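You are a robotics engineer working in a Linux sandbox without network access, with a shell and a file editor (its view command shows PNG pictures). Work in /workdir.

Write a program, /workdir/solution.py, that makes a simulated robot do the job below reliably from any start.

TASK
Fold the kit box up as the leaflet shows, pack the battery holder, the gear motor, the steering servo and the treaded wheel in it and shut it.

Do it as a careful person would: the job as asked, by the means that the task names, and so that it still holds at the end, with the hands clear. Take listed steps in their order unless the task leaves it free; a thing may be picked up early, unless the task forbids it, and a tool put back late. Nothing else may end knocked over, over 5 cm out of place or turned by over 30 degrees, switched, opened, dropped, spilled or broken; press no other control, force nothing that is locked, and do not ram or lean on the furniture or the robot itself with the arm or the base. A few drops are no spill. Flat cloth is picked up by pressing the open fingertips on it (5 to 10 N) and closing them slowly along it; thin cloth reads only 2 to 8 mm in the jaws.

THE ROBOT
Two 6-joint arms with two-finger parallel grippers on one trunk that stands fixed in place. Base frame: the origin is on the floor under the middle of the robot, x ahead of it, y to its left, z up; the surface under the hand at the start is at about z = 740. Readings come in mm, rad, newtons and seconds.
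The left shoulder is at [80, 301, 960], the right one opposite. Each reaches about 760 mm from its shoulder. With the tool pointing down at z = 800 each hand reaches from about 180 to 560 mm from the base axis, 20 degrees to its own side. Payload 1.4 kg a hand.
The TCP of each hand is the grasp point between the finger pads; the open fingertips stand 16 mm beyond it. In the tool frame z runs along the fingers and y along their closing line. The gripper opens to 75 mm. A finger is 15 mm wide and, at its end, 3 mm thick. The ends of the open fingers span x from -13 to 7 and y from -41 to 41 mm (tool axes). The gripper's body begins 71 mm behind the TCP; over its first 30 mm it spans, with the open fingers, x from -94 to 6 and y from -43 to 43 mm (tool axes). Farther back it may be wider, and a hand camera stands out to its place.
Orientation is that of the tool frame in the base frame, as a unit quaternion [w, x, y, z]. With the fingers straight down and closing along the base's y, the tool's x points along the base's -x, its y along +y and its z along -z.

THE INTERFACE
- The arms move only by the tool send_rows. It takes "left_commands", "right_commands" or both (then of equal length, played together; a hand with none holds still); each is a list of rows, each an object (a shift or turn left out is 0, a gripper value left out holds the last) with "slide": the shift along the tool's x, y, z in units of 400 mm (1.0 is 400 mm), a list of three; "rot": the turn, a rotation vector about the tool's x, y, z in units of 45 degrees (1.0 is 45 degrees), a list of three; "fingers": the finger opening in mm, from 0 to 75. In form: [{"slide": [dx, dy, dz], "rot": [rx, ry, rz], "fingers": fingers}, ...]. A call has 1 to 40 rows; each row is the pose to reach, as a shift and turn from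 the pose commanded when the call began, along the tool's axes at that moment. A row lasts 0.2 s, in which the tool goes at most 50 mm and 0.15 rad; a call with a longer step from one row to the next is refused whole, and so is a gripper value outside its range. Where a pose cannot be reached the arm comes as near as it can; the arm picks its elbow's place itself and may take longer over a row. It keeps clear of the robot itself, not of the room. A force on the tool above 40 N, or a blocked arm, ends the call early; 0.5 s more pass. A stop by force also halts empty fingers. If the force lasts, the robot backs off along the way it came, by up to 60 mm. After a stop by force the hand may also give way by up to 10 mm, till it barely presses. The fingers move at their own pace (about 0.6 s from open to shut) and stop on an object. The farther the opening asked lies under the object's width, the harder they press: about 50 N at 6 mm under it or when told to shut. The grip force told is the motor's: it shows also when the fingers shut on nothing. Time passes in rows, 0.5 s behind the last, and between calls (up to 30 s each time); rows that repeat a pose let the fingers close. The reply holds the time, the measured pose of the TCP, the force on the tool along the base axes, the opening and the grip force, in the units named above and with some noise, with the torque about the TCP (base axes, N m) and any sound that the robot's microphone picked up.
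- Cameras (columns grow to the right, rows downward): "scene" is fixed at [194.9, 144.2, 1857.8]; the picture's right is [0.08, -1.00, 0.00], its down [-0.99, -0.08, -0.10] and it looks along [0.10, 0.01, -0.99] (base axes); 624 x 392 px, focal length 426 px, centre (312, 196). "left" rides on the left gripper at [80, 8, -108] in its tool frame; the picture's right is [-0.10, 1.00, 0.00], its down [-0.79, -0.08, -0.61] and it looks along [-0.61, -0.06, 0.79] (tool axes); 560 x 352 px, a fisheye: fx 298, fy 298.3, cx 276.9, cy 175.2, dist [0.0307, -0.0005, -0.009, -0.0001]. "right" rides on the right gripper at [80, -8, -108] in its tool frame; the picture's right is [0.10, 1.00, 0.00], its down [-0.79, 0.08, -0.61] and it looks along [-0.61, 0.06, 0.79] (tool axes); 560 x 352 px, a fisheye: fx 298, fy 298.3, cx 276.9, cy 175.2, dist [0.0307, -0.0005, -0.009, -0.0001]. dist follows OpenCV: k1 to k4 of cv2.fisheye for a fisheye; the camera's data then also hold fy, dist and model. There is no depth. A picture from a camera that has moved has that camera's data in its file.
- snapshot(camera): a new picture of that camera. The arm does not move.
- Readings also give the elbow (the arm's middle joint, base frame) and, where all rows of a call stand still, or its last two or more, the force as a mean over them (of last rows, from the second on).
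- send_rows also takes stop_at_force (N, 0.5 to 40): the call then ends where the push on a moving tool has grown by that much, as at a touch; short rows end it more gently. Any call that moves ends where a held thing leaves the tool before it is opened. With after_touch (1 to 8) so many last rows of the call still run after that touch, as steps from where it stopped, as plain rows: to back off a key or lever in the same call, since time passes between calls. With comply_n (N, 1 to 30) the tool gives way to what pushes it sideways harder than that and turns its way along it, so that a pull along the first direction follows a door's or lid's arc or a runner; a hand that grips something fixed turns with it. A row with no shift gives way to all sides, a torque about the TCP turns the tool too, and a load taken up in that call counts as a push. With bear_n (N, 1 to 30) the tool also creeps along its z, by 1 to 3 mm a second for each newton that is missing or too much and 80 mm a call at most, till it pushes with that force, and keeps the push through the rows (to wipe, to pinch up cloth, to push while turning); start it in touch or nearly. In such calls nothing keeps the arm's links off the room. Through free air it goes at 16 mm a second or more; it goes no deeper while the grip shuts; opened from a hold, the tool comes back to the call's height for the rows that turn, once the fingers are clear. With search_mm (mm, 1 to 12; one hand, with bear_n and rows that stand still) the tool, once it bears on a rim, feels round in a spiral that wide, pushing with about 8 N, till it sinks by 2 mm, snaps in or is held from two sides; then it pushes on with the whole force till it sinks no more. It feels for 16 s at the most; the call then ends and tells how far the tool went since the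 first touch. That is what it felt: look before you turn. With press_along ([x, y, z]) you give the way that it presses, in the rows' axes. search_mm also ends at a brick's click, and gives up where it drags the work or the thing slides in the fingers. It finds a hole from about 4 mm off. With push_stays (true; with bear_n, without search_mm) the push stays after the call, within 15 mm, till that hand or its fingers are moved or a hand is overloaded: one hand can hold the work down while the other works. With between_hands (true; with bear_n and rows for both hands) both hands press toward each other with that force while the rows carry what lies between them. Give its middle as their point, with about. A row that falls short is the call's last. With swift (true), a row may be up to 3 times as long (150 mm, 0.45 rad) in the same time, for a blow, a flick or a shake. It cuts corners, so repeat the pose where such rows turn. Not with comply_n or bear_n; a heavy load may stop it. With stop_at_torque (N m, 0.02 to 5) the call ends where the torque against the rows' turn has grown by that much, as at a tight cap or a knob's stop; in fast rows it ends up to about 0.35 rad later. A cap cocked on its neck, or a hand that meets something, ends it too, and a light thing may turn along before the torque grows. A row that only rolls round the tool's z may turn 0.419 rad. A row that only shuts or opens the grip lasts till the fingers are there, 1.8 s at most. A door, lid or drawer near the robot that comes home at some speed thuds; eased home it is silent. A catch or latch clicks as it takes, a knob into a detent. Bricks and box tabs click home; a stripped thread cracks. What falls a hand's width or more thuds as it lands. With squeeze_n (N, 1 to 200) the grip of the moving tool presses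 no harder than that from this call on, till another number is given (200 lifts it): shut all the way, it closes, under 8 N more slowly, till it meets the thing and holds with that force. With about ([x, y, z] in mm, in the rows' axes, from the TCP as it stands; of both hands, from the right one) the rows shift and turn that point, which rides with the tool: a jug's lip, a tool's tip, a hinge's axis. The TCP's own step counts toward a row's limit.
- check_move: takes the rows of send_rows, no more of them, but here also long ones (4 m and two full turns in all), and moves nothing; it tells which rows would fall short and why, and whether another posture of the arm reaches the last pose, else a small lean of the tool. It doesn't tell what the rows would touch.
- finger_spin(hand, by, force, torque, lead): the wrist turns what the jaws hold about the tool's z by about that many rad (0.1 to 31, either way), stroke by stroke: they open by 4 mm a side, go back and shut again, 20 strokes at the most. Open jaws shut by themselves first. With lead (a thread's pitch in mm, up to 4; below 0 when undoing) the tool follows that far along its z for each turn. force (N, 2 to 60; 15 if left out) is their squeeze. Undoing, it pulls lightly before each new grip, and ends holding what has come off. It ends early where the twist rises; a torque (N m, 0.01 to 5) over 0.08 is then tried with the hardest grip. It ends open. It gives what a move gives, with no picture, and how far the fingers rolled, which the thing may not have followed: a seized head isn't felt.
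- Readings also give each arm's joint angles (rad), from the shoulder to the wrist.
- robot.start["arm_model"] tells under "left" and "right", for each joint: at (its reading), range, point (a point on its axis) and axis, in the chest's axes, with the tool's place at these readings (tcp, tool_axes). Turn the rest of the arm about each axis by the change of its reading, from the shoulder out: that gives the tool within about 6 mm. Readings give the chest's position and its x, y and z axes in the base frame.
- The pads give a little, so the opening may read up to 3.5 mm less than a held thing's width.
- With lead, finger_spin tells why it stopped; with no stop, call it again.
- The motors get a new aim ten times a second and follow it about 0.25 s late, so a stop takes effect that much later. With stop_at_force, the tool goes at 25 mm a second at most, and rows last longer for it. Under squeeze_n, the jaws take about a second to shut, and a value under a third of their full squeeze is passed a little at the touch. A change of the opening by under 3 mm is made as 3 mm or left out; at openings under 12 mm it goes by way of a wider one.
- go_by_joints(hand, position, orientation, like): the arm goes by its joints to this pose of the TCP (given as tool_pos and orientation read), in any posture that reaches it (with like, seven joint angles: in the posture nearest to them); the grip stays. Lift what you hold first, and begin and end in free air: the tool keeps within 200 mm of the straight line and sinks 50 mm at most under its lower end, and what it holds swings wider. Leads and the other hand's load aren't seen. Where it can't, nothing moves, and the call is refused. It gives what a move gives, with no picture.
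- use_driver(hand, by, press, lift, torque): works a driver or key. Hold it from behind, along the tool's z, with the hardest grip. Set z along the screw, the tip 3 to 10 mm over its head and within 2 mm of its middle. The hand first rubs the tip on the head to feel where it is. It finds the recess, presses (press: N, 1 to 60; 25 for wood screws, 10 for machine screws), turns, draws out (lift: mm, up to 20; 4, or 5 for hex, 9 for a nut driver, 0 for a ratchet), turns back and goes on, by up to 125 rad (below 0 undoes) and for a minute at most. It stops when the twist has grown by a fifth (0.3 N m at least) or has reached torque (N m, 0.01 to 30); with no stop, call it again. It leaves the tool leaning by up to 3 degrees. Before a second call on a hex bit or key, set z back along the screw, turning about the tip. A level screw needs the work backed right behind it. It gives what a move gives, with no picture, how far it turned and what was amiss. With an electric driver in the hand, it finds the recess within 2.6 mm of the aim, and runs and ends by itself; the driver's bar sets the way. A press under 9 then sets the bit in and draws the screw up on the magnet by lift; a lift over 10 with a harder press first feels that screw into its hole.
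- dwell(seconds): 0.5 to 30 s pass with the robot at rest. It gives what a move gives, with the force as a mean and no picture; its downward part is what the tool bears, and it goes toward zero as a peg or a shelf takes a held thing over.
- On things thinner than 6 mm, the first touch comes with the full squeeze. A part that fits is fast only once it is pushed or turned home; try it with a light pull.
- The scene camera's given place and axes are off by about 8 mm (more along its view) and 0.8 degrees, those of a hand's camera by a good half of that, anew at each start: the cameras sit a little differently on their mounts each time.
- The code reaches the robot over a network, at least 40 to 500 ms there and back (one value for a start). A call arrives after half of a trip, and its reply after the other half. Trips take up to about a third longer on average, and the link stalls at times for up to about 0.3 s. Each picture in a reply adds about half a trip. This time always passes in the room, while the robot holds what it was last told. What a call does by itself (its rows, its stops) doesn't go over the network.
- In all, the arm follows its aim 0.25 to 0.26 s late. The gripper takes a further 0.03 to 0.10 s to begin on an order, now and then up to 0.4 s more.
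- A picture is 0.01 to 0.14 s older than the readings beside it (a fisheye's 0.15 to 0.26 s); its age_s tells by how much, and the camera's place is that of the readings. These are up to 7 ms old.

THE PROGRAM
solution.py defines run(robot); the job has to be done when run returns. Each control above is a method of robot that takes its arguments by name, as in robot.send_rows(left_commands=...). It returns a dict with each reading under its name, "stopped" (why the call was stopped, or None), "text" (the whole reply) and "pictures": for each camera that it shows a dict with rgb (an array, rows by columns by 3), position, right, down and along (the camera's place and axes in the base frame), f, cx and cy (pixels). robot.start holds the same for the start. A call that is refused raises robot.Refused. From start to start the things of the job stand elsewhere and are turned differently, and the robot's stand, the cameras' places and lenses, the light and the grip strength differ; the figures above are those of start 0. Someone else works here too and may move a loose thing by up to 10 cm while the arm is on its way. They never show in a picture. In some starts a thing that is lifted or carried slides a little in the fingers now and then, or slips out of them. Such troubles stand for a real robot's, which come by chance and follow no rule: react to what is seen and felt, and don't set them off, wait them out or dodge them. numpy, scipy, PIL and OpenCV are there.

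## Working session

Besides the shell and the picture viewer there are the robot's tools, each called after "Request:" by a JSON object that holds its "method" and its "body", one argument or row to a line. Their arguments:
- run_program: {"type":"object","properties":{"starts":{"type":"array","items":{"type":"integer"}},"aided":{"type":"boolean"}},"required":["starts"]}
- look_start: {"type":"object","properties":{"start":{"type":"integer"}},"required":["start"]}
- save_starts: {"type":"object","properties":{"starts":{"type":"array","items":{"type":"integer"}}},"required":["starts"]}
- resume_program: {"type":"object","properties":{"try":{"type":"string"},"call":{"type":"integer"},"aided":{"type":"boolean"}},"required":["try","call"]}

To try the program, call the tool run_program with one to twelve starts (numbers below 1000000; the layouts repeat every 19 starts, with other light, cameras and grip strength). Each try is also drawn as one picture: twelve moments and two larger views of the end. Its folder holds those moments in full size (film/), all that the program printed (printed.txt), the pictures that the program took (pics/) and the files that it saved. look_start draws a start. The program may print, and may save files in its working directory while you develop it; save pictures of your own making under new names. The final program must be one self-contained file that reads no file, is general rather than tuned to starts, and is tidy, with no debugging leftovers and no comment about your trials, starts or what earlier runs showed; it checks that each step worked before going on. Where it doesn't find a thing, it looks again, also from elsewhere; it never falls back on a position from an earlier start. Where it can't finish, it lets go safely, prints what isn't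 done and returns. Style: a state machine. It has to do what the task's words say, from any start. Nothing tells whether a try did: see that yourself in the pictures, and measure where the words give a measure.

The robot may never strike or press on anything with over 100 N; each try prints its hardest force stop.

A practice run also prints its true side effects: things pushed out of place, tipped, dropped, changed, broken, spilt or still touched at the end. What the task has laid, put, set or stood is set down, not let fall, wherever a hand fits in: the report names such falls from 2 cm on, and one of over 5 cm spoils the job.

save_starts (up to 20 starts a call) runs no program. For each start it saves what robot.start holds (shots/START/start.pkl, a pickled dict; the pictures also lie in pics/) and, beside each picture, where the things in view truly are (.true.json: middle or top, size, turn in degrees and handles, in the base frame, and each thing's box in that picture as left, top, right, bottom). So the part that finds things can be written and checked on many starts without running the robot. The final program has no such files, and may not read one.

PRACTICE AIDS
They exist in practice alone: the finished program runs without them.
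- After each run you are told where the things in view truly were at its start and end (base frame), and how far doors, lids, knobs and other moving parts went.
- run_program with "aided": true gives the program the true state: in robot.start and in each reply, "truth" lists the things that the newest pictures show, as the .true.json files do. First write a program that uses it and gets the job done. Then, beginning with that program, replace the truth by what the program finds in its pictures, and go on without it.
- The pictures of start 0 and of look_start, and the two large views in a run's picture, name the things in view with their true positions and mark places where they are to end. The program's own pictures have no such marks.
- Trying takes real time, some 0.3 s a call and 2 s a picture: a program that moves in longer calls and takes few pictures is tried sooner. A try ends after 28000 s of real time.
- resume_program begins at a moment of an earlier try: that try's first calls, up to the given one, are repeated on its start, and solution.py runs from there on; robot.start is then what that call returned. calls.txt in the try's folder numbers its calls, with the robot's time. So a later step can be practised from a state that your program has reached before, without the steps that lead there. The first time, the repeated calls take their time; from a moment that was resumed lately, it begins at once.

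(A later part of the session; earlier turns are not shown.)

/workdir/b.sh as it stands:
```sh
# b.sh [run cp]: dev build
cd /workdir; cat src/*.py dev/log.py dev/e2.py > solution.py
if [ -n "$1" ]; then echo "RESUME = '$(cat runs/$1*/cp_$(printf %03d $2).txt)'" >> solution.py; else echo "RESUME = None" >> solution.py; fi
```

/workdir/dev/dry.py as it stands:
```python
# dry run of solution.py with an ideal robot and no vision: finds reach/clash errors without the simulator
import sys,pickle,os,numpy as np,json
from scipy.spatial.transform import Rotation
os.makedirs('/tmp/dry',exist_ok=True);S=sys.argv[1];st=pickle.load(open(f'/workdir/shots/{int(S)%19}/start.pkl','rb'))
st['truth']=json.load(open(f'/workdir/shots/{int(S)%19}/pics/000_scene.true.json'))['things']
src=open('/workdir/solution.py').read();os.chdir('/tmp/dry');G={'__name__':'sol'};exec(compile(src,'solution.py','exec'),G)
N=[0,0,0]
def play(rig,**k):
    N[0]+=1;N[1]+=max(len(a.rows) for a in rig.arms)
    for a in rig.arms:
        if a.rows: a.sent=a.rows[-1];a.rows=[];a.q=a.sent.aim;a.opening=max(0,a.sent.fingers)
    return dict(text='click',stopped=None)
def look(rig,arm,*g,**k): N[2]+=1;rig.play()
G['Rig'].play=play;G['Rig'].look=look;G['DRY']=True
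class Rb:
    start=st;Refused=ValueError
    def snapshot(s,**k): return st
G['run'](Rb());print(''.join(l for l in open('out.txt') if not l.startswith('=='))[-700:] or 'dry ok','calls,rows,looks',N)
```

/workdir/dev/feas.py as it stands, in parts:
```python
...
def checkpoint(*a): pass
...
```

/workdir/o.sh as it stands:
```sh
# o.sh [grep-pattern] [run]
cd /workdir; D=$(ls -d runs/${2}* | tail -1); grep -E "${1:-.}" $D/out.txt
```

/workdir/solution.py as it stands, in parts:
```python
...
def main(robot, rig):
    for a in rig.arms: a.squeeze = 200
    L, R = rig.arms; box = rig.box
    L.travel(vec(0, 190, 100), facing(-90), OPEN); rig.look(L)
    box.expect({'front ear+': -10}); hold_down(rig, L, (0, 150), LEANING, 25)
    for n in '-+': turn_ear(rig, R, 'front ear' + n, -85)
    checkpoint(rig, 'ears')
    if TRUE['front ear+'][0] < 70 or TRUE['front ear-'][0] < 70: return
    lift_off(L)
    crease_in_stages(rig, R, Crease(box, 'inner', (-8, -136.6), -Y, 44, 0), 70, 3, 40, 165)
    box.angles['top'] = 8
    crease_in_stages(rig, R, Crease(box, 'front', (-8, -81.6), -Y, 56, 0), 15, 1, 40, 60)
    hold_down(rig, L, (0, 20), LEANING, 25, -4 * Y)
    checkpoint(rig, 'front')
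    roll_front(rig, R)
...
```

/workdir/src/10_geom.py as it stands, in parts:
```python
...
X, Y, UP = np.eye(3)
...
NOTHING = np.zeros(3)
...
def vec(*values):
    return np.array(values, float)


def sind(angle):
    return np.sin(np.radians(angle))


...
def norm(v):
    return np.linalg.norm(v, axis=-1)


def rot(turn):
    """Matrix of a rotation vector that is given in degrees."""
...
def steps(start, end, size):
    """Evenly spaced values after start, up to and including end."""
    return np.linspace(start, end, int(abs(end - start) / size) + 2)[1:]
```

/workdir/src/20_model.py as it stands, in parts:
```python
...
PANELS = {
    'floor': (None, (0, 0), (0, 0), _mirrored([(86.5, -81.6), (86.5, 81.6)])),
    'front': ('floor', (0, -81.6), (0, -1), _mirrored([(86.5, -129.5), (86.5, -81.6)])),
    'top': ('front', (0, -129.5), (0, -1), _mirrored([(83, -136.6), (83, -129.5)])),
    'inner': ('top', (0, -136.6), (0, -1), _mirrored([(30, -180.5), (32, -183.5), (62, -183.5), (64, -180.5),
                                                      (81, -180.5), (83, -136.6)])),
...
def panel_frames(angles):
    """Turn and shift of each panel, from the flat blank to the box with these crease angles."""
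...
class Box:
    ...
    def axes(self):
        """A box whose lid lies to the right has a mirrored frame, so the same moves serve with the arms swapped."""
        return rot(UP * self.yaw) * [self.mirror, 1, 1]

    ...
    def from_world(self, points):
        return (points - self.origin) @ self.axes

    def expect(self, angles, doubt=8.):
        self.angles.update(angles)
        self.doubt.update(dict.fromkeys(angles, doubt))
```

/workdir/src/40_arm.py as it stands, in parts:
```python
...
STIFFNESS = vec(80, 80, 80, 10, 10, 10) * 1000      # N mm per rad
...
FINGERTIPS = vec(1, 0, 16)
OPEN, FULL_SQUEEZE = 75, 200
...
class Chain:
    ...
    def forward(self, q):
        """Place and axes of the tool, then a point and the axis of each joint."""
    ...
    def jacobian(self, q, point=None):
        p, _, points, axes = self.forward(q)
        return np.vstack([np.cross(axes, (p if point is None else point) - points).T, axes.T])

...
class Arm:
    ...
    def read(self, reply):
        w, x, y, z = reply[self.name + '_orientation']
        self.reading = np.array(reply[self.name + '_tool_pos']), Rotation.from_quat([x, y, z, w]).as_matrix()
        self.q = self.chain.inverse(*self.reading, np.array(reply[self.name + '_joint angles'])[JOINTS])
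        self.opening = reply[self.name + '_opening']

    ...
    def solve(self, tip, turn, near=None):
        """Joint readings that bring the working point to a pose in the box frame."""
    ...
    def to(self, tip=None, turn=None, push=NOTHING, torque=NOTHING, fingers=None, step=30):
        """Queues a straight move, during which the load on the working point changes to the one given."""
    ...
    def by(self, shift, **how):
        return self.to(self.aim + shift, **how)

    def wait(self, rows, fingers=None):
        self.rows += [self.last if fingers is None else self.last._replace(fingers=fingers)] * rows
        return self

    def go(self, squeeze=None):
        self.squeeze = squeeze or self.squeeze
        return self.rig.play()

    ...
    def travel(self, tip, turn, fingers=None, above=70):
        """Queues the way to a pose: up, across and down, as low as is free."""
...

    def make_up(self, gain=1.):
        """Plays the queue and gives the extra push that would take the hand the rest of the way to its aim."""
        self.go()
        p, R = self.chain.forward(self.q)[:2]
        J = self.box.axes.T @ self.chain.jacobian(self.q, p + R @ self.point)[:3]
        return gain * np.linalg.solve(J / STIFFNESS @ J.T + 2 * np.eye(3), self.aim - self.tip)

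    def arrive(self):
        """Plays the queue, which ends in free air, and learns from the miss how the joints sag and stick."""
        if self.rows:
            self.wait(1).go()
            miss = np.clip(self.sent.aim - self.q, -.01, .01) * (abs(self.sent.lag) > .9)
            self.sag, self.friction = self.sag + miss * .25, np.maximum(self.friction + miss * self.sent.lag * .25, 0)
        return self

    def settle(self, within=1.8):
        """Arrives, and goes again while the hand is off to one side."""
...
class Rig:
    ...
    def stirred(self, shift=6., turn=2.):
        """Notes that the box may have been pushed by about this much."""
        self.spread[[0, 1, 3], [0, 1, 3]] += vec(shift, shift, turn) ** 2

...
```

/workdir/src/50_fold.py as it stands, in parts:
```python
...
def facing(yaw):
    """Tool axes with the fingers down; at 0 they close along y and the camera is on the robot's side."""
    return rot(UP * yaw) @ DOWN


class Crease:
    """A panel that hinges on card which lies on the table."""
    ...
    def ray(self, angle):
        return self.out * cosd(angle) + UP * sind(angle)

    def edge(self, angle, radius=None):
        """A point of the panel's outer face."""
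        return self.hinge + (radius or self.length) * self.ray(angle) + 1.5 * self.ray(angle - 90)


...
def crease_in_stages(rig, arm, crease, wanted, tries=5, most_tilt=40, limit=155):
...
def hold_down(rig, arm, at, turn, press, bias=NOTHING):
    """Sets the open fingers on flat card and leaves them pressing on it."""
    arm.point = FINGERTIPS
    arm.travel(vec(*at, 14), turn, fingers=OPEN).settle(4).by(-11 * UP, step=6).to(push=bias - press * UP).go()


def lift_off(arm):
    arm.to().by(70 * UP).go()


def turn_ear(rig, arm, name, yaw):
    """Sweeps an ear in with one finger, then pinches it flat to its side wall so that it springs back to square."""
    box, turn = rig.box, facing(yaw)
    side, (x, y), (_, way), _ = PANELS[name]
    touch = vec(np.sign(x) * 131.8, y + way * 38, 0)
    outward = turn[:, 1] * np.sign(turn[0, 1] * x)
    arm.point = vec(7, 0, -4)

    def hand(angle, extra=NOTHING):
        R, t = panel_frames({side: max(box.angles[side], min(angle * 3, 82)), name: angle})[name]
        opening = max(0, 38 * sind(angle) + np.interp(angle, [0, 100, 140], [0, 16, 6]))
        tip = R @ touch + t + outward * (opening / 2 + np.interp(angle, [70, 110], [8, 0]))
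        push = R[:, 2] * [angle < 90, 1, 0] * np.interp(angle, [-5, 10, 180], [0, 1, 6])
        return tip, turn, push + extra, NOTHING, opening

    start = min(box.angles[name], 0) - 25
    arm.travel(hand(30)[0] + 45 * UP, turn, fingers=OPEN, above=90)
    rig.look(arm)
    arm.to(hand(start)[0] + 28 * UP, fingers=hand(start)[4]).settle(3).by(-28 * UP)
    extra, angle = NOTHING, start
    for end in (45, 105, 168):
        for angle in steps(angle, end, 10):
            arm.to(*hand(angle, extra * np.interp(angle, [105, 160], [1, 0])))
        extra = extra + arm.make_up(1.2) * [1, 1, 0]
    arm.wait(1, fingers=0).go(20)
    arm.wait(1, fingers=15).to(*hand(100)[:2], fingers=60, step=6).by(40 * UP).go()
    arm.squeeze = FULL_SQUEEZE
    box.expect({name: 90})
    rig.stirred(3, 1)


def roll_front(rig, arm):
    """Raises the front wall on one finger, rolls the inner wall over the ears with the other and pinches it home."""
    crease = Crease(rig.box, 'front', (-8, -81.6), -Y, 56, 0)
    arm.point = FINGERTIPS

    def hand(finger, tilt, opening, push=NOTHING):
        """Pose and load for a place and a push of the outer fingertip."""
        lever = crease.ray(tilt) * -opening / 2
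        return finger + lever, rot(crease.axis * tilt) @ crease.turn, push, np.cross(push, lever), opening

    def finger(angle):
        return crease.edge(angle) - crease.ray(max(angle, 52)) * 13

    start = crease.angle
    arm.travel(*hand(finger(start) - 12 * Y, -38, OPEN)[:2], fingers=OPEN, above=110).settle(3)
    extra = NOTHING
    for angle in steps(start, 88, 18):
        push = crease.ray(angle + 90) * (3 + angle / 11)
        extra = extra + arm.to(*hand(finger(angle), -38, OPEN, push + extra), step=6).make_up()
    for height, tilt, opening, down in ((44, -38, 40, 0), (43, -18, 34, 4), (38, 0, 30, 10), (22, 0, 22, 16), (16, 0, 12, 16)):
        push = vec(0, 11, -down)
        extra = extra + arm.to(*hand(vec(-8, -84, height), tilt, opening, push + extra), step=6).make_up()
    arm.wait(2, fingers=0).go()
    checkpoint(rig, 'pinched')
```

```bash
cd /workdir && sh o.sh '^[^#]|roll_front'
```

```text
L63 l main 67/0.89/14599 d0,6,-1 r4,1,-0 boxerr3,-7,-0
L68 r turn_ear 179/0.98/16551 d0,1,-0 r0,-1,0 boxerr2,-6,-0 fe+ -12~2(-11)
*70 r make_up -92,-108,50 e7,2,2 r1,-1,-0 F1,2,0 o35 box=381,-135,744,-6,1 fe-=41 s-=90
*71 r make_up -83,-72,52 e-3,7,3 r2,1,1 F2,2,-0 o53 box=381,-135,742,-6,0 fe-=113 s-=79
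*72 r make_up -90,-42,48 e2,2,1 r1,0,-0 F0,2,-1 o14/1 fe-=168 s-=86
*73 r turn_ear -90,-42,48 e4,3,1 r1,0,-2 F0,0,-1 o8/33 fe-=172 s-=90
*74 r turn_ear -84,-76,92 e-1,1,-1 r0,0,-0 F0,-1,-0 o60 fe-=93 s-=73
L76 r turn_ear 193/0.95/10376 d-3,-1,2 r0,0,-0 boxerr3,-7,-0 fe- 93~2(93)
*78 r make_up 92,-104,50 e-8,0,-4 r0,2,1 F-2,1,-0 o34 fe+=39 s+=88
*79 r make_up 83,-67,52 e6,9,-0 r2,-1,0 F-4,1,1 o52 fe+=121 s+=81
*80 r make_up 90,-41,48 e-2,2,4 r1,0,0 F3,1,-1 o14/1 fe+=167 s+=79
*81 r turn_ear 90,-41,48 e-7,2,3 r1,1,0 F3,2,-2 o7/38 fe+=172 s+=88
*82 r turn_ear 84,-71,92 e-1,-1,-3 r0,1,0 F0,0,1 o60 fe+=95 s+=78
== CP 82 ears
L85 r crease_in_stages 204/0.92/1381 d3,2,0 r0,0,-0 boxerr1,-8,-0 s+ 82~2(78) fe+ 91~8(95)
== CP 85 inner
*88 r bend -8,-148,1 e0,3,-0 r1,0,-0 F1,2,-26 o68/9 box=381,-137,742,-6,0
   ! send_rows ['stopped in row 14 (right hand): the held thing left the tool; the commanded pose is now the measured one']
*89 r bend -11,-134,27 e0,0,0 r0,0,0 F0,1,-2 o49 box=394,-128,742,-9,0 fe+=113 inner=13
Traceback (most recent call last):
<run_path>.Trouble: a move was cut short
```

```bash
cd /workdir
python3 - <<'E'
s=open('src/50_fold.py').read()
b=s.index("def roll_front")
s=s[:b]+'''def lift_front(rig, arm):
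    """Lifts the front wall by the standing inner wall, so that it stays ajar with the inner wall square to it."""
    crease = Crease(rig.box, 'front', (-25, -81.6), -Y, 55, 0)
    arm.point = FINGERTIPS

    def hand(angle, tilt, pull):
        tip = crease.hinge + crease.ray(angle) * crease.length + crease.ray(90 + tilt) * 20
        return tip, rot(crease.axis * tilt) @ crease.turn, crease.ray(90 + angle / 2) * pull

    arm.travel(vec(-25, -145, 60), crease.turn, fingers=OPEN).settle(3).to(vec(-25, -145, 14))
    arm.to(*hand(0, 0, 0), fingers=14, step=3).go()
    arm.wait(1, fingers=0).go(30)
    for angle in steps(0, 60, 8):
        arm.to(*hand(angle, angle * .4, 2 + angle / 10))
    arm.go()
    arm.to(*hand(40, 24, 2)).to(*hand(26, 24, 0)).go()
    arm.wait(2, fingers=30).go()
    arm.by(crease.ray(114) * 45).go(FULL_SQUEEZE)
    rig.box.expect({'front': 27, 'inner': 82, 'top': 5})


'''+s[b:]
s=s.replace("(-8, -81.6)","(-25, -81.6)").replace("vec(-8, -84","vec(-25, -84")
open('src/50_fold.py','w').write(s)
E
cat > dev/e2.py <<'E'
def park(arm):
    s = 1 if arm.name == 'left' else -1
    arm.travel(arm.box.from_world(vec(280, 400 * s, 900)), facing(0)).go()
LEANING = rot(X * -33) @ facing(-90)
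def main(robot, rig):
    for a in rig.arms: a.squeeze = 200
    L, R = rig.arms; box = rig.box
    box.expect({'front ear+': -10})
    crease_in_stages(rig, R, Crease(box, 'inner', (-25, -136.6), -Y, 44, 0), 75, 3, 40, 170)
    L.travel(vec(0, 190, 100), facing(-90), OPEN); rig.look(L)
    hold_down(rig, L, (0, 150), LEANING, 25)
    R.travel(vec(-25, -112, 30), facing(0), 0).to(vec(-25, -146, 30), step=10).by(50 * UP).go(); box.expect({'inner': 55}, 15)
    for n in '-+': turn_ear(rig, R, 'front ear' + n, -85)
    lift_off(L)
    R.point = FINGERTIPS; R.travel(vec(-25, -150, 80), facing(0), OPEN); rig.look(R)
    hold_down(rig, L, (0, 20), LEANING, 25, -4 * Y)
    checkpoint(rig, 'ears')
    lift_front(rig, R)
    checkpoint(rig, 'front')
    roll_front(rig, R)
E
sh b.sh 034 61; python3 dev/dry.py 3
```

```text
Traceback (most recent call last):
sol.NoWay: the right arm would meet the robot

 calls,rows,looks [47, 382, 8]
```

```bash
cd /workdir && sed -i 's/angle \* .4, 2/angle * .2, 2/; s/hand(40, 24, 2)/hand(40, 18, 2)/' src/50_fold.py && sed -i 's/rot(X \* -33)/rot(X * -38)/; s/(0, 20), LEAN/(0, 25), LEAN/' dev/e2.py; sh b.sh 034 61; python3 dev/dry.py 3
```

```text
dry ok calls,rows,looks [62, 447, 8]
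```

Request:
{"method": "resume_program", "body": {
  "try": "034_start3",
  "call": 61,
  "aided": true
}}

```text
start 3: the program ran to its end; ended at 287 s after 69 calls; force stops 0; side effects: kit box is still touched; kit box front is still touched; kit box inner is still touched; picture: runs/039_start3/film.png
truly, at the start (base frame, mm): kit box middle [357.0, -132.0, 741.0], turned -9.0 degrees; battery holder middle [438.0, -417.0, 749.0], turned 53.0 degrees; kit box inside top [357.0, -130.0, 743.0], turned -9.0 degrees; gear motor middle [441.0, 262.0, 749.0], turned -70.0 degrees; steering servo middle [284.0, 199.0, 749.0], turned -140.0 degrees; treaded wheel middle [612.0, -343.0, 749.0], turned 178.0 degrees; kit box left lid wing middle [291.0, 91.0, 741.0], turned to 0.0 degrees (shut 90.0, open 0.0); kit box left back ear middle [265.0, -11.0, 741.0], turned to 0.0 degrees (shut 90.0, open 0.0); kit box lid middle [390.0, 72.0, 741.0], turned to 0.0 degrees (shut 90.0, open 0.0); kit box back wall middle [374.0, -27.0, 741.0], turned to -0.0 degrees (shut 90.0, open 0.0); kit box lid flap middle [405.0, 167.0, 741.0], turned to 0.0 degrees (shut 90.0, open 0.0); kit box left side middle [248.0, -114.0, 741.0], turned to 0.0 degrees (shut 90.0, open 0.0); kit box right lid wing middle [489.0, 59.0, 741.0], turned to 0.0 degrees (shut 90.0, open 0.0); kit box right back ear middle [483.0, -45.0, 741.0], turned to 0.0 degrees (shut 90.0, open 0.0); kit box right side middle [466.0, -149.0, 741.0], turned to 0.0 degrees (shut 90.0, open 0.0); kit box left front ear middle [231.0, -220.0, 741.0], turned to -0.0 degrees (shut 90.0, open 0.0)
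truly, at the end (base frame, mm): kit box middle [387.0, -138.0, 742.0], turned -5.0 degrees; battery holder middle [438.0, -417.0, 749.0], turned 53.0 degrees; kit box inside top [387.0, -136.0, 743.0], turned -5.0 degrees; gear motor middle [441.0, 262.0, 749.0], turned -70.0 degrees; steering servo middle [284.0, 199.0, 749.0], turned -140.0 degrees; treaded wheel middle [612.0, -343.0, 749.0], turned 178.0 degrees; kit box wall top middle [381.0, -202.0, 790.0], turned to 8.5 degrees (shut 90.0, open 0.0); kit box inner wall middle [381.0, -195.0, 770.0], turned to 138.4 degrees (shut 90.0, open 0.0); kit box front wall middle [380.0, -211.0, 764.0], turned to 109.0 degrees (shut 90.0, open 0.0); kit box back wall middle [396.0, -33.0, 742.0], turned to -0.0 degrees (shut 90.0, open 0.0); kit box left front ear middle [273.0, -235.0, 758.0], turned to 8.5 degrees (shut 90.0, open 0.0); kit box right side middle [486.0, -147.0, 762.0], turned to 56.9 degrees (shut 90.0, open 0.0); kit box left side middle [280.0, -128.0, 754.0], turned to 32.2 degrees (shut 90.0, open 0.0); kit box right back ear middle [498.0, -43.0, 760.0], turned to -7.2 degrees (shut 90.0, open 0.0); kit box left back ear middle [290.0, -24.0, 755.0], turned to 1.1 degrees (shut 90.0, open 0.0); kit box right front ear middle [479.0, -254.0, 760.0], turned to -6.7 degrees (shut 90.0, open 0.0)
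truly, parts that move: kit box left lid wing turns from 90 (shut) to 0 (open) degrees: 0 at the start, 0 to 0.1 on the way, 0.1 at the end; kit box left back ear turns from 90 (shut) to 0 (open) degrees: 0 at the start, 0 to 1.1 on the way, 1.1 at the end; kit box lid turns from 90 (shut) to 0 (open) degrees: 0 at the start, 0 to 0.1 on the way, 0.1 at the end; kit box back wall turns from 90 (shut) to 0 (open) degrees: -0 at the start, -0.1 to 0.9 on the way, -0 at the end; kit box lid flap turns from 90 (shut) to 0 (open) degrees: 0 at the start, 0 to 0 on the way, 0 at the end; kit box left side turns from 90 (shut) to 0 (open) degrees: 0 at the start, 0 to 124.7 on the way, 32.2 at the end; kit box right lid wing turns from 90 (shut) to 0 (open) degrees: 0 at the start, 0 to 0.1 on the way, 0.1 at the end; kit box right back ear turns from 90 (shut) to 0 (open) degrees: 0 at the start, -13 to 0 on the way, -7.2 at the end
```

```bash
cd /workdir && sh o.sh '^[^#]|roll_front'
```

```text
L63 r crease_in_stages 234/0.98/1498 d1,3,2 r0,0,-0 boxerr2,-7,-1 fe+ -12~2(-11)
== CP 63 inner
*66 r bend -25,-148,1 e0,3,0 r0,0,-0 F0,3,-26 o70/10 box=381,-136,742,-6,0
*67 r bend -25,-134,22 e0,1,-3 r0,0,-0 F0,4,-26 o58/8 inner=46 top=12
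*68 r bend -25,-143,23 e1,-2,-0 r-1,-1,1 F-1,-1,-24 o74 inner=19 top=3
L71 r crease_in_stages 246/0.99/1679 d-2,-1,-1 r0,0,0 boxerr1,-6,-1 inner 23~2(19)
== CP 71 inner
*75 r bend -25,-127,18 e-1,8,-6 r2,0,-1 F3,5,-27 o39 inner=90 top=13
*76 r bend -25,-139,23 e0,3,-2 r0,0,0 F0,-2,-28 o73 inner=44 top=4
L79 r crease_in_stages 259/1.00/1809 d-1,-2,-1 r-1,0,-0 boxerr2,-6,-1 inner 49~2(44)
== CP 79 inner
*82 r bend -25,-137,8 e0,5,-1 r1,0,-0 F-1,4,-26 o66 inner=48
*83 r bend -25,-107,5 e0,1,4 r-1,-1,0 F0,0,-27 o17/20 inner=149 top=0
*84 r bend -25,-132,22 e1,4,-2 r1,0,0 F0,-2,-26 o74 inner=81 top=4
L87 r crease_in_stages 291/0.97/2453 d0,-1,-0 r0,0,0 boxerr4,-5,-1 inner 94~8(81)
== CP 87 inner
L89 l main 70/0.95/14651 d3,6,-1 r4,1,-1 boxerr3,-7,-1 inner 94~8(81)
*92 r main -25,-146,80 e0,1,0 r0,0,-0 F0,0,1 o0/41 inner=69 top=2
L94 r turn_ear 190/0.98/16790 d-1,0,-0 r0,0,0 boxerr3,-7,-1 inner 71~2(69)
*96 r make_up -92,-108,50 e-11,-5,-3 r-1,2,-1 F4,3,-1 o34 s-=105
*97 r make_up -83,-72,52 e-12,2,-0 r1,3,0 F5,3,-1 o52 box=384,-137,742,-5,0 fe-=-3 inner=67 s-=125
*98 r make_up -90,-42,48 e-4,0,-1 r1,1,-0 F-1,1,-1 o14 fe-=-1 s-=99
*99 r turn_ear -90,-42,48 e-4,1,-1 r0,1,-0 F1,1,-1 o0/16 s-=90
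*100 r turn_ear -84,-76,92 e-2,1,1 r1,0,1 F0,0,2 o60 box=387,-138,742,-4,0 s-=77
L102 r turn_ear 183/0.87/13211 d-12,-3,2 r0,0,-2 boxerr2,-8,-1 fe- 90~8(-1)
*104 r make_up 92,-104,50 e5,-2,-0 r0,-1,0 F-4,0,1 o34 fe+=-0 s+=103
*105 r make_up 83,-67,52 e9,9,4 r2,-2,0 F-3,2,0 o53 fe+=-6 s+=122
*106 r make_up 90,-41,48 e4,4,3 r1,-1,0 F1,0,-1 o14 s+=93
*107 r turn_ear 90,-41,48 e5,4,2 r1,-1,0 F0,0,-1 o0 s+=84
*109 l lift_off -2,150,74 e1,1,-0 r0,0,-0 F-1,1,1 o75 s+=82
L111 r main 141/0.75/7529 d2,1,1 r0,0,0 boxerr4,-8,-0 fe+ 90~8(-6) fe- 90~8(-1)
== CP 113 ears
*116 r lift_front -25,-137,22 e0,-1,0 r0,0,0 F1,1,0 o14 inner=74
*117 r lift_front -25,-137,22 e1,2,2 r1,0,0 F-1,-1,0 o2/28 inner=84 top=5
*118 r lift_front -25,-105,69 e-1,5,0 r0,0,0 F2,2,5 o2/29 fe+=-20 fe-=11 front=61 inner=39 s+=77 s-=29 top=2
*119 r lift_front -25,-123,44 e-1,1,-0 r1,0,-0 F3,0,-1 o2/29 fe+=-14 fe-=6 front=26 inner=84 s-=32
*120 r lift_front -25,-123,44 e-1,0,0 r0,0,-0 F1,1,-1 o30 inner=81
== CP 121 front
#122 r roll_front -25,-107,38 e0,-1,-0 r0,0,0 F-1,-1,-0 o75 
*123 r make_up -25,-87,51 e-1,10,13 r3,1,-0 F-4,5,2 o75/1 fe+=-16 fe-=8 front=55 s+=74
*124 r make_up -25,-76,60 e-1,6,8 r3,0,-0 F-1,5,1 o75/1 front=64
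*125 r make_up -25,-66,65 e-1,4,4 r2,0,0 F-2,6,-1 o75/1 front=74 s+=71
*126 r make_up -25,-55,68 e0,-1,-0 r1,0,-0 F-2,10,-2 o75/1 front=80
*127 r make_up -25,-68,56 e-1,7,-1 r1,0,1 F1,4,-2 o40/1 be+=-8 front=92 s+=65
*128 r make_up -25,-68,48 e1,11,-1 r3,0,0 F-1,4,-1 o35/1 front=98 inner=90 s+=63 top=5
*129 r make_up -25,-69,38 e1,17,-9 r4,0,0 F3,4,-8 o30/2 fe+=-6 front=114 inner=112 s+=56 top=7
   ! send_rows ['stopped in row 3 (right hand): the held thing left the tool; the commanded pose is now the measured one']
*130 r make_up -25,-61,26 e0,0,0 r0,0,0 F-1,0,-2 o20/2 front=109 inner=138
Traceback (most recent call last):
<run_path>.Trouble: a move was cut short
```

```bash
cd /workdir
python3 - <<'E'
s=open('src/50_fold.py').read()
b=s.index("def lift_front")
s=s[:b]+'''def crease_inner(rig, arm):
    """Sweeps the inner wall, which stands ajar, right over onto the front wall."""
    crease = Crease(rig.box, 'inner', (-25, -136.6), -Y, 44, 0)
    arm.point = FINGERTIPS

    def hand(angle):
        tip = crease.edge(angle) - crease.ray(max(angle, 85)) * 13 + crease.ray(max(angle, 85) - 90) * 3
        push = vec(0, np.interp(angle, [120, 160], [3, 1]), np.interp(angle, [90, 160], [0, -7]))
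        return np.maximum(tip, [-np.inf, -np.inf, 4]), rot(crease.axis * -20) @ crease.turn, push

    tip, turn, _ = hand(crease.angle)
    arm.travel(tip - 10 * Y, turn, fingers=0).settle(3)
    for angle in steps(crease.angle, 165, 7):
        arm.to(*hand(angle))
    arm.go()
    arm.to(*hand(130)[:2]).to(*hand(100)[:2]).by(vec(0, -15, 35)).go()
    rig.box.expect({'inner': 85})


'''+s[b:]
s=s.replace("(3 + angle / 11)","(1 + angle / 30)").replace("push = vec(0, 11, -down)","push = vec(0, 3, -down)").replace("[0, 1, 6])","[0, .7, 4])")
s=s.replace("((44, -38, 40, 0), (43, -18, 34, 4), (38, 0, 30, 10), (22, 0, 22, 16), (16, 0, 12, 16))","((44, -38, 40, 0), (43, -18, 34, 2), (38, 0, 30, 5), (22, 0, 22, 8), (16, 0, 12, 8))")
open('src/50_fold.py','w').write(s)
s=open('dev/e2.py').read()
s=''.join(l for l in s.splitlines(True) if 'crease_in_stages' not in l and "'inner': 55" not in l and "'front ear+': -10" not in l)
s=s.replace("    lift_front(","    if TRUE['front ear+'][0] < 70 or TRUE['front ear-'][0] < 70: return\n    crease_inner(rig, R)\n    lift_front(")
open('dev/e2.py','w').write(s)
E
sh b.sh 039 71; sed -i "s/    if TRUE\['front ear+/    if 'DRY' not in globals() and TRUE['front ear+/; s/< 70 or TRUE\['front ear-'\]\[0\] < 70/+ TRUE['front ear-'][0] < 150/" solution.py dev/e2.py; python3 dev/dry.py 3
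```

```text
dry ok calls,rows,looks [42, 285, 4]
```

Request:
{"method": "resume_program", "body": {
  "try": "039_start3",
  "call": 71,
  "aided": true
}}

```text
start 3: the program ran to its end; ended at 258 s after 48 calls; force stops 0; side effects: kit box is still touched; kit box left front ear is still touched; picture: runs/040_start3/film.png
truly, at the start (base frame, mm): kit box middle [357.0, -132.0, 741.0], turned -9.0 degrees; battery holder middle [438.0, -417.0, 749.0], turned 53.0 degrees; kit box inside top [357.0, -130.0, 743.0], turned -9.0 degrees; gear motor middle [441.0, 262.0, 749.0], turned -70.0 degrees; steering servo middle [284.0, 199.0, 749.0], turned -140.0 degrees; treaded wheel middle [612.0, -343.0, 749.0], turned 178.0 degrees; kit box left lid wing middle [291.0, 91.0, 741.0], turned to 0.0 degrees (shut 90.0, open 0.0); kit box left back ear middle [265.0, -11.0, 741.0], turned to 0.0 degrees (shut 90.0, open 0.0); kit box lid middle [390.0, 72.0, 741.0], turned to 0.0 degrees (shut 90.0, open 0.0); kit box back wall middle [374.0, -27.0, 741.0], turned to -0.0 degrees (shut 90.0, open 0.0); kit box lid flap middle [405.0, 167.0, 741.0], turned to 0.0 degrees (shut 90.0, open 0.0); kit box left side middle [248.0, -114.0, 741.0], turned to 0.0 degrees (shut 90.0, open 0.0); kit box right lid wing middle [489.0, 59.0, 741.0], turned to 0.0 degrees (shut 90.0, open 0.0); kit box right back ear middle [483.0, -45.0, 741.0], turned to 0.0 degrees (shut 90.0, open 0.0); kit box right side middle [466.0, -149.0, 741.0], turned to 0.0 degrees (shut 90.0, open 0.0); kit box left front ear middle [231.0, -220.0, 741.0], turned to -0.0 degrees (shut 90.0, open 0.0)
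truly, at the end (base frame, mm): kit box middle [384.0, -139.0, 741.0], turned -6.0 degrees; battery holder middle [438.0, -417.0, 749.0], turned 53.0 degrees; kit box inside top [384.0, -138.0, 743.0], turned -6.0 degrees; gear motor middle [441.0, 262.0, 749.0], turned -70.0 degrees; steering servo middle [284.0, 199.0, 749.0], turned -140.0 degrees; treaded wheel middle [612.0, -343.0, 749.0], turned 178.0 degrees; kit box front wall middle [373.0, -244.0, 746.0], turned to 10.2 degrees (shut 90.0, open 0.0); kit box left front ear middle [310.0, -212.0, 773.0], turned to 85.4 degrees (shut 90.0, open 0.0); kit box wall top middle [370.0, -271.0, 751.0], turned to 4.0 degrees (shut 90.0, open 0.0); kit box inner wall middle [369.0, -277.0, 775.0], turned to 69.0 degrees (shut 90.0, open 0.0); kit box back wall middle [395.0, -34.0, 742.0], turned to 0.0 degrees (shut 90.0, open 0.0); kit box right front ear middle [439.0, -222.0, 771.0], turned to 94.2 degrees (shut 90.0, open 0.0); kit box right side middle [475.0, -149.0, 765.0], turned to 77.6 degrees (shut 90.0, open 0.0); kit box left side middle [291.0, -129.0, 765.0], turned to 73.1 degrees (shut 90.0, open 0.0); kit box right back ear middle [492.0, -46.0, 764.0], turned to -11.6 degrees (shut 90.0, open 0.0); kit box left back ear middle [302.0, -25.0, 764.0], turned to 0.4 degrees (shut 90.0, open 0.0)
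truly, parts that move: kit box left lid wing turns from 90 (shut) to 0 (open) degrees: 0 at the start, 0 to 0.1 on the way, 0.1 at the end; kit box left back ear turns from 90 (shut) to 0 (open) degrees: 0 at the start, 0 to 0.4 on the way, 0.4 at the end; kit box lid turns from 90 (shut) to 0 (open) degrees: 0 at the start, 0 to 0.1 on the way, 0 at the end; kit box back wall turns from 90 (shut) to 0 (open) degrees: -0 at the start, -0 to 1.1 on the way, 0 at the end; kit box lid flap turns from 90 (shut) to 0 (open) degrees: 0 at the start, 0 to 0 on the way, 0 at the end; kit box left side turns from 90 (shut) to 0 (open) degrees: 0 at the start, 0 to 89.9 on the way, 73.1 at the end; kit box right lid wing turns from 90 (shut) to 0 (open) degrees: 0 at the start, 0 to 0.1 on the way, 0.1 at the end; kit box right back ear turns from 90 (shut) to 0 (open) degrees: 0 at the start, -11.6 to 0 on the way, -11.6 at the end
```

```bash
cd /workdir && sh o.sh '^[^#]|roll_front'
```

```text
L73 l main 66/0.89/14816 d2,5,-1 r4,1,-0 boxerr1,-8,-1
L77 r turn_ear 180/0.98/16413 d-2,0,-1 r0,0,0 boxerr2,-7,-1 inner 23~2(19)
*79 r make_up -92,-108,50 e3,1,-1 r0,0,0 F4,4,-1 o34 fe-=38 s-=90
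*80 r make_up -83,-72,52 e-4,2,-0 r1,1,0 F2,2,-0 o52 fe-=108 s-=83
*81 r make_up -90,-42,48 e0,0,-1 r0,0,-0 F-2,1,-0 o12/1 fe-=172 s-=85
*82 r turn_ear -90,-42,48 e3,0,-2 r0,0,-2 F0,1,-0 o8/22 s-=90
*83 r turn_ear -84,-76,92 e0,-1,-1 r0,0,0 F0,1,1 o60 fe-=94 s-=73
L85 r turn_ear 186/0.97/10071 d-3,-1,2 r0,0,0 boxerr4,-7,-1 fe- 95~2(94)
*87 r make_up 92,-104,50 e-4,-2,-4 r0,1,1 F-3,1,1 o34 fe+=33 s+=88
*88 r make_up 83,-67,52 e3,6,-1 r1,-1,1 F-3,0,1 o52 fe+=114 s+=84
*89 r make_up 90,-41,48 e-1,2,1 r0,0,0 F0,0,-1 o15 fe+=169 s+=77
*90 r turn_ear 90,-41,48 e-6,2,1 r0,2,0 F1,0,0 o7/27 fe+=172 s+=88
*91 r turn_ear 84,-71,92 e0,1,-2 r0,0,0 F1,0,1 o60 fe+=94 s+=78
*92 l lift_off -2,149,74 e2,0,2 r0,-1,-0 F-1,1,1 o75 box=383,-138,742,-6,0
L94 r main 185/0.90/3992 d1,2,-1 r0,0,-0 boxerr2,-7,-1 fe+ 90~8(94)
== CP 96 ears
*98 r crease_inner -25,-108,14 e0,-28,-11 r-6,0,0 F0,7,-5 o0/39 inner=80 top=13
*99 r crease_inner -25,-151,68 e0,-2,-1 r-1,0,0 F1,-2,1 o0/39 inner=38 top=4
*101 r lift_front -25,-137,22 e1,-13,2 r-3,0,0 F0,3,0 o14/1 inner=56 top=7
*102 r lift_front -25,-137,22 e1,2,6 r0,0,0 F-1,0,-2 o2/28 inner=79 top=11
*103 r lift_front -25,-105,69 e1,9,7 r2,0,0 F1,2,2 o2/28 front=65 inner=32 top=4
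*104 r lift_front -25,-123,44 e0,3,4 r0,0,0 F3,0,-2 o2/29 front=25 inner=78 top=11
*105 r lift_front -25,-123,44 e0,3,4 r0,0,1 F0,0,-0 o30/1 front=29 inner=58 top=7
*106 r lift_front -25,-105,85 e1,0,-1 r0,0,0 F0,0,0 o30 inner=42 top=4
== CP 106 front
*107 r roll_front -25,-107,38 e0,21,32 r8,2,-2 F0,-2,-11 o74 front=-0 inner=114
*108 r roll_front -25,-107,38 e-1,25,29 r9,2,-2 F-1,-5,-11 o74 inner=121
#109 r roll_front -25,-107,38 e-1,26,29 r9,2,-2 F-1,-5,-12 o74 
*110 r make_up -25,-87,51 e-2,16,13 r5,1,-0 F-1,1,-3 o75 inner=125 top=9
*111 r make_up -25,-76,60 e-3,5,4 r1,1,-0 F-2,0,-2 o75 inner=120
*112 r make_up -25,-66,65 e1,-3,-7 r-1,-1,0 F-2,1,0 o75 front=10 inner=69 top=4
*119 r roll_front -25,-78,16 e0,-3,-8 r0,0,0 F-1,0,-2 o0/42 fe-=85
== CP 119 pinched
```

```bash
cd /workdir && python3 - <<'E'
s=open('src/40_arm.py').read()
a=s.index("    def make_up");b=s.index("    def arrive")
s=s[:a]+'''    def follow(self, way, marks, size, within=5.):
        """Follows way(value) = (place, axes, push, opening); at each mark it mends the push till the hand is there."""
        extra = NOTHING
        for first, mark in zip(marks, marks[1:]):
            for values in steps(first, mark, size), [mark], [mark]:
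                for tip, turn, push, fingers in map(way, values):
                    self.to(tip, turn, push + extra, fingers=fingers)
                self.go()
                p, R = self.chain.forward(self.q)[:2]
                J = self.box.axes.T @ self.chain.jacobian(self.q, p + R @ self.point)[:3]
                extra = extra + 1.3 * np.linalg.solve(J / STIFFNESS @ J.T + 2 * np.eye(3), self.aim - self.tip)
                if norm(self.aim - self.tip) < within:
                    break
        return self

'''+s[b:]
open('src/40_arm.py','w').write(s)
s=open('src/50_fold.py').read()
a=s.index("def turn_ear")
s=s[:a]+'''def turn_ear(rig, arm, name, yaw):
    """Sweeps an ear in with one finger, then pinches it flat to its side wall so that it springs back to square."""
    box, turn = rig.box, facing(yaw)
    side, (x, y), (_, way), _ = PANELS[name]
    touch = vec(np.sign(x) * 131.8, y + way * 38, 0)
    outward = turn[:, 1] * np.sign(turn[0, 1] * x)
    arm.point = vec(7, 0, -4)

    def hand(angle):
        R, t = panel_frames({side: max(box.angles[side], min(angle * 3, 82)), name: angle})[name]
        opening = max(0, 38 * sind(angle) + np.interp(angle, [0, 100, 140], [0, 16, 6]))
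        tip = R @ touch + t + outward * (opening / 2 + np.interp(angle, [70, 110], [8, 0]))
        return tip, turn, R[:, 2] * [angle < 90, 1, 0] * np.interp(angle, [-5, 10, 180], [0, .7, 4]), opening

    start = min(box.angles[name], 0) - 25
    arm.travel(hand(30)[0] + 45 * UP, turn, fingers=OPEN, above=90)
    rig.look(arm)
    arm.to(hand(start)[0] + 28 * UP, fingers=0).settle(3).by(-28 * UP).follow(hand, [start, 45, 105, 168], 10, 8)
    arm.wait(1, fingers=0).go(20)
    arm.wait(1, fingers=15).to(*hand(100)[:2], fingers=60, step=6).by(40 * UP).go()
    arm.squeeze = FULL_SQUEEZE
    box.expect({name: 93})
    rig.stirred(3, 1)


def crease_inner(rig, arm):
    """Sweeps the inner wall, which stands ajar, right over onto the front wall."""
    crease = Crease(rig.box, 'inner', (-25, -136.6), -Y, 44, 0)
    arm.point = FINGERTIPS

    def hand(angle):
        tip = crease.edge(angle) - crease.ray(max(angle, 85)) * 12 + crease.ray(max(angle, 85) - 90) * 3
        push = vec(0, np.interp(angle, [120, 160], [4.5, 2]), np.interp(angle, [90, 160], [0, -8]))
        return np.maximum(tip, [-np.inf, -np.inf, 4]), rot(crease.axis * -20) @ crease.turn, push, 0

    tip, turn = hand(crease.angle)[:2]
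    arm.travel(tip - 10 * Y, turn, fingers=0).settle(3).follow(hand, [crease.angle, 75, 105, 135, 168], 7)
    arm.to(*hand(130)[:2]).to(*hand(100)[:2]).by(vec(0, -15, 35)).go()
    rig.box.expect({'inner': 85})


def lift_front(rig, arm):
    """Lifts the front wall by the standing inner wall, so that it stays ajar with the inner wall square to it."""
    crease = Crease(rig.box, 'front', (-25, -81.6), -Y, 55, 0)
    arm.point = FINGERTIPS

    def hand(angle, tilt, pull):
        tip = crease.hinge + crease.ray(angle) * crease.length + crease.ray(90 + tilt) * 20
        return tip, rot(crease.axis * tilt) @ crease.turn, crease.ray(90 + angle / 2) * pull

    arm.travel(vec(-25, -140, 60), crease.turn, fingers=50).settle(3).to(vec(-25, -140, 16))
    arm.to(*hand(0, 0, 0), fingers=14, step=3).go()
    arm.wait(1, fingers=0).go(30)
    for angle in steps(0, 65, 8):
        arm.to(*hand(angle, angle * .2, 1 + angle / 30))
    arm.go()
    arm.to(*hand(45, 20, 1)).to(*hand(29, 28, 0)).go()
    arm.wait(2, fingers=30).go()
    arm.by(crease.ray(118) * 45).go(FULL_SQUEEZE)
    rig.box.expect({'front': 29, 'inner': 84, 'top': 5})


# The outer fingertip's height, the hand's tilt, its opening and its downward push as it rolls the inner wall in.
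FRONT_ROLL = np.array([(44, -38, OPEN, 0), (44, -38, 40, 0), (43, -18, 34, 2), (38, 0, 30, 5), (22, 0, 22, 8), (16, 0, 12, 8)])


def roll_front(rig, arm):
    """Raises the front wall on one finger, rolls the inner wall over the ears with the other and pinches it home."""
    crease = Crease(rig.box, 'front', (-25, -81.6), -Y, 56, 0)
    arm.point = FINGERTIPS

    def hand(finger, tilt, opening, push):
        return finger - crease.ray(tilt) * opening / 2, rot(crease.axis * tilt) @ crease.turn, push, opening

    def raising(angle):
        finger = crease.edge(angle) - crease.ray(max(angle, 52)) * 13
        return hand(finger, -38, OPEN, crease.ray(angle + 90) * (1 + angle / 25))

    def rolling(stage):
        height, tilt, opening, down = (np.interp(stage, range(len(FRONT_ROLL)), column) for column in FRONT_ROLL.T)
        return hand(vec(-25, -84, height), tilt, opening, vec(0, 3, -down))

    tip, turn = raising(crease.angle)[:2]
    arm.travel(tip - 12 * Y, turn, fingers=OPEN, above=110).settle(3).follow(raising, [crease.angle, 60, 86], 7)
    arm.follow(rolling, range(len(FRONT_ROLL)), .25)
    arm.wait(2, fingers=0).go()
    checkpoint(rig, 'pinched')


'''
open('src/50_fold.py','w').write(s)
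E
cat > dev/e2.py <<'E'
def park(arm):
    s = 1 if arm.name == 'left' else -1
    arm.travel(arm.box.from_world(vec(280, 400 * s, 900)), facing(0)).go()
LEANING = rot(X * -38) @ facing(-90)
def main(robot, rig):
    L, R = rig.arms; box = rig.box
    crease_inner(rig, R)
    if 'DRY' not in globals() and TRUE['inner'][0] < 65: return
    lift_front(rig, R)
    checkpoint(rig, 'front')
    roll_front(rig, R)
E
sh b.sh 040 96;  python3 dev/dry.py 3
```

```text
Traceback (most recent call last):
sol.NoWay: the right arm would meet the robot

 calls,rows,looks [12, 64, 0]
```

```bash
cd /workdir && sed -i 's/hand(29, 28, 0)/hand(29, 25, 0)/; s/arm.by(crease.ray(118) \* 45).go/arm.by(crease.ray(108) * 34).go/' src/50_fold.py; sh b.sh 040 96;  python3 dev/dry.py 3
```

```text
dry ok calls,rows,looks [22, 122, 0]
```

Request:
{"method": "resume_program", "body": {
  "try": "040_start3",
  "call": 96,
  "aided": true
}}

```text
start 3: the program ran to its end; ended at 264 s after 31 calls; force stops 1, the hardest at 45 N; side effects: kit box is still touched; kit box inner is still touched; picture: runs/041_start3/film.png
truly, at the start (base frame, mm): kit box middle [357.0, -132.0, 741.0], turned -9.0 degrees; battery holder middle [438.0, -417.0, 749.0], turned 53.0 degrees; kit box inside top [357.0, -130.0, 743.0], turned -9.0 degrees; gear motor middle [441.0, 262.0, 749.0], turned -70.0 degrees; steering servo middle [284.0, 199.0, 749.0], turned -140.0 degrees; treaded wheel middle [612.0, -343.0, 749.0], turned 178.0 degrees; kit box left lid wing middle [291.0, 91.0, 741.0], turned to 0.0 degrees (shut 90.0, open 0.0); kit box left back ear middle [265.0, -11.0, 741.0], turned to 0.0 degrees (shut 90.0, open 0.0); kit box lid middle [390.0, 72.0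, 741.0], turned to 0.0 degrees (shut 90.0, open 0.0); kit box back wall middle [374.0, -27.0, 741.0], turned to -0.0 degrees (shut 90.0, open 0.0); kit box lid flap middle [405.0, 167.0, 741.0], turned to 0.0 degrees (shut 90.0, open 0.0); kit box left side middle [248.0, -114.0, 741.0], turned to 0.0 degrees (shut 90.0, open 0.0); kit box right lid wing middle [489.0, 59.0, 741.0], turned to 0.0 degrees (shut 90.0, open 0.0); kit box right back ear middle [483.0, -45.0, 741.0], turned to 0.0 degrees (shut 90.0, open 0.0); kit box right side middle [466.0, -149.0, 741.0], turned to 0.0 degrees (shut 90.0, open 0.0); kit box left front ear middle [231.0, -220.0, 741.0], turned to -0.0 degrees (shut 90.0, open 0.0)
truly, at the end (base frame, mm): kit box middle [381.0, -137.0, 741.0], turned -7.0 degrees; battery holder middle [438.0, -417.0, 749.0], turned 53.0 degrees; kit box inside top [381.0, -135.0, 743.0], turned -7.0 degrees; gear motor middle [441.0, 262.0, 749.0], turned -70.0 degrees; steering servo middle [284.0, 199.0, 749.0], turned -140.0 degrees; treaded wheel middle [612.0, -343.0, 749.0], turned 178.0 degrees; kit box inner wall middle [373.0, -202.0, 797.0], turned to 89.1 degrees (shut 90.0, open 0.0); kit box wall top middle [370.0, -226.0, 792.0], turned to 5.9 degrees (shut 90.0, open 0.0); kit box left front ear middle [308.0, -203.0, 771.0], turned to 98.4 degrees (shut 90.0, open 0.0); kit box front wall middle [370.0, -222.0, 765.0], turned to 81.0 degrees (shut 90.0, open 0.0); kit box back wall middle [393.0, -32.0, 741.0], turned to 0.0 degrees (shut 90.0, open 0.0); kit box right side middle [471.0, -148.0, 765.0], turned to 78.8 degrees (shut 90.0, open 0.0); kit box right front ear middle [434.0, -219.0, 771.0], turned to 94.9 degrees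 (shut 90.0, open 0.0); kit box left side middle [289.0, -126.0, 765.0], turned to 76.8 degrees (shut 90.0, open 0.0); kit box right back ear middle [489.0, -44.0, 764.0], turned to -11.6 degrees (shut 90.0, open 0.0); kit box left back ear middle [302.0, -21.0, 765.0], turned to 0.4 degrees (shut 90.0, open 0.0)
truly, parts that move: kit box left lid wing turns from 90 (shut) to 0 (open) degrees: 0 at the start, 0 to 0.1 on the way, 0.1 at the end; kit box left back ear turns from 90 (shut) to 0 (open) degrees: 0 at the start, 0 to 0.4 on the way, 0.4 at the end; kit box lid turns from 90 (shut) to 0 (open) degrees: 0 at the start, 0 to 0.1 on the way, 0 at the end; kit box back wall turns from 90 (shut) to 0 (open) degrees: -0 at the start, -0 to 1.1 on the way, 0 at the end; kit box lid flap turns from 90 (shut) to 0 (open) degrees: 0 at the start, 0 to 0 on the way, 0 at the end; kit box left side turns from 90 (shut) to 0 (open) degrees: 0 at the start, 0 to 89.9 on the way, 76.8 at the end; kit box right lid wing turns from 90 (shut) to 0 (open) degrees: 0 at the start, 0 to 0.1 on the way, 0.1 at the end; kit box right back ear turns from 90 (shut) to 0 (open) degrees: 0 at the start, -11.6 to 0 on the way, -11.6 at the end
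```

```bash
cd /workdir && sh o.sh '^[^#]|roll_front'
```

```text
*98 r follow -25,-151,31 e-1,4,4 r1,0,0 F-1,5,-2 o0/39 inner=57 top=16
*101 r follow -25,-133,34 e0,-7,-5 r-1,-1,0 F0,4,-3 o0/39 inner=66
*102 r follow -25,-133,34 e0,-6,-5 r-1,0,1 F-1,6,-1 o0/39 front=2
*103 r follow -25,-133,34 e0,-1,-3 r-1,0,0 F1,4,-2 o0/39 front=4 inner=75
*104 r follow -25,-117,27 e-1,-2,-5 r-1,0,0 F-2,4,-3 o0/39 front=-0 inner=117 top=14
*106 r follow -25,-117,27 e-1,0,-5 r0,0,0 F-1,5,-1 o0/38 inner=119
*107 r follow -25,-106,13 e-1,-5,-1 r-1,0,0 F1,4,-5 o0/40 inner=147
*108 r follow -25,-106,13 e-1,-3,-2 r-1,0,0 F0,4,-3 o0/39 inner=150
*109 r crease_inner -25,-150,69 e0,-1,-1 r-1,0,-0 F0,0,1 o0/39 inner=78 top=5
*112 r lift_front -25,-137,22 e1,2,1 r0,0,0 F-2,-1,1 o2/29 inner=84
*113 r lift_front -25,-100,71 e1,1,-3 r0,0,0 F2,3,5 o2/29 front=61 inner=40 top=3
*114 r lift_front -25,-121,46 e1,2,-0 r0,0,1 F5,2,-1 o2/29 front=29 inner=81
*115 r lift_front -25,-121,46 e1,2,-1 r0,0,0 F2,1,0 o30 front=28 inner=79
== CP 116 front
#117 r roll_front -25,-106,40 e-1,0,-1 r0,0,0 F0,-1,-0 o75 
*118 r follow -25,-75,61 e-1,4,3 r1,1,-0 F-2,3,2 o75/1 front=63
*119 r follow -25,-57,67 e-1,1,0 r0,0,0 F-1,3,1 o75 front=83
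*120 r follow -25,-68,56 e-2,3,1 r0,0,-0 F1,1,-2 o40 fe-=97 front=89 inner=73
*121 r follow -25,-68,48 e0,6,6 r2,0,0 F2,2,-2 o34 fe+=106 fe-=103 front=93 s-=76 top=5
*122 r follow -25,-68,48 e0,5,6 r1,0,0 F0,1,-4 o34 fe+=103 inner=76
*123 r follow -25,-68,48 e0,4,5 r1,0,0 F4,1,-5 o34/1 fe+=101 inner=77
*124 r follow -25,-69,38 e0,8,15 r2,1,-0 F3,1,-20 o30/6 fe+=106 inner=81 s-=78 top=6
*126 r follow -25,-69,38 e1,5,14 r1,1,-0 F2,-1,-29 o29/3 inner=84
   ! send_rows ['stops so far: 1, the hardest at 45 N', 'stopped in row 4 (right hand): the force on the tool passed its limit at 45 N (the readings are from after the stop); the commanded pose is now the measured o
*127 r follow -36,-67,57 e0,0,0 r0,0,0 F0,-1,-3 o25 box=381,-137,741,-7,0 fe+=95 fe-=98 front=81 inner=89
Traceback (most recent call last):
<run_path>.Trouble: a move was cut short
```

```bash
cd /workdir && python3 - <<'E'
s=open('src/50_fold.py').read()
s=s.replace("[(44, -38, OPEN, 0), (44, -38, 40, 0), (43, -18, 34, 2), (38, 0, 30, 5), (22, 0, 22, 8), (16, 0, 12, 8)]","[(35, -42, OPEN, 0), (35, -42, 46, 0), (34, -20, 38, 4), (30, 0, 28, 7), (20, 0, 18, 8), (16, 0, 12, 8)]")
s=s.replace("""crease.ray(max(angle, 52)) * 13
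        return hand(finger, -38,""","""crease.ray(max(angle, 48)) * 21
        return hand(finger, -42,""")
s=s.replace("[crease.angle, 60, 86]","[crease.angle, 84]").replace("vec(-25, -84, height)","vec(-25, -85, height)")
open('src/50_fold.py','w').write(s)
s=open('src/40_arm.py').read()
s=s.replace("""                if norm(self.aim - self.tip) < within:
                    break
        return self

    def arrive""","""                extra = np.clip(extra, -10, 10)
                if norm(self.aim - self.tip) < within:
                    break
        return self

    def arrive""")
open('src/40_arm.py','w').write(s)
E
cat > dev/e2.py <<'E'
def park(arm):
    s = 1 if arm.name == 'left' else -1
    arm.travel(arm.box.from_world(vec(280, 400 * s, 900)), facing(0)).go()
LEANING = rot(X * -38) @ facing(-90)
def main(robot, rig):
    L, R = rig.arms; box = rig.box
    roll_front(rig, R)
E
sh b.sh 041 116;  python3 dev/dry.py 3
```

```text
dry ok calls,rows,looks [8, 55, 0]
```

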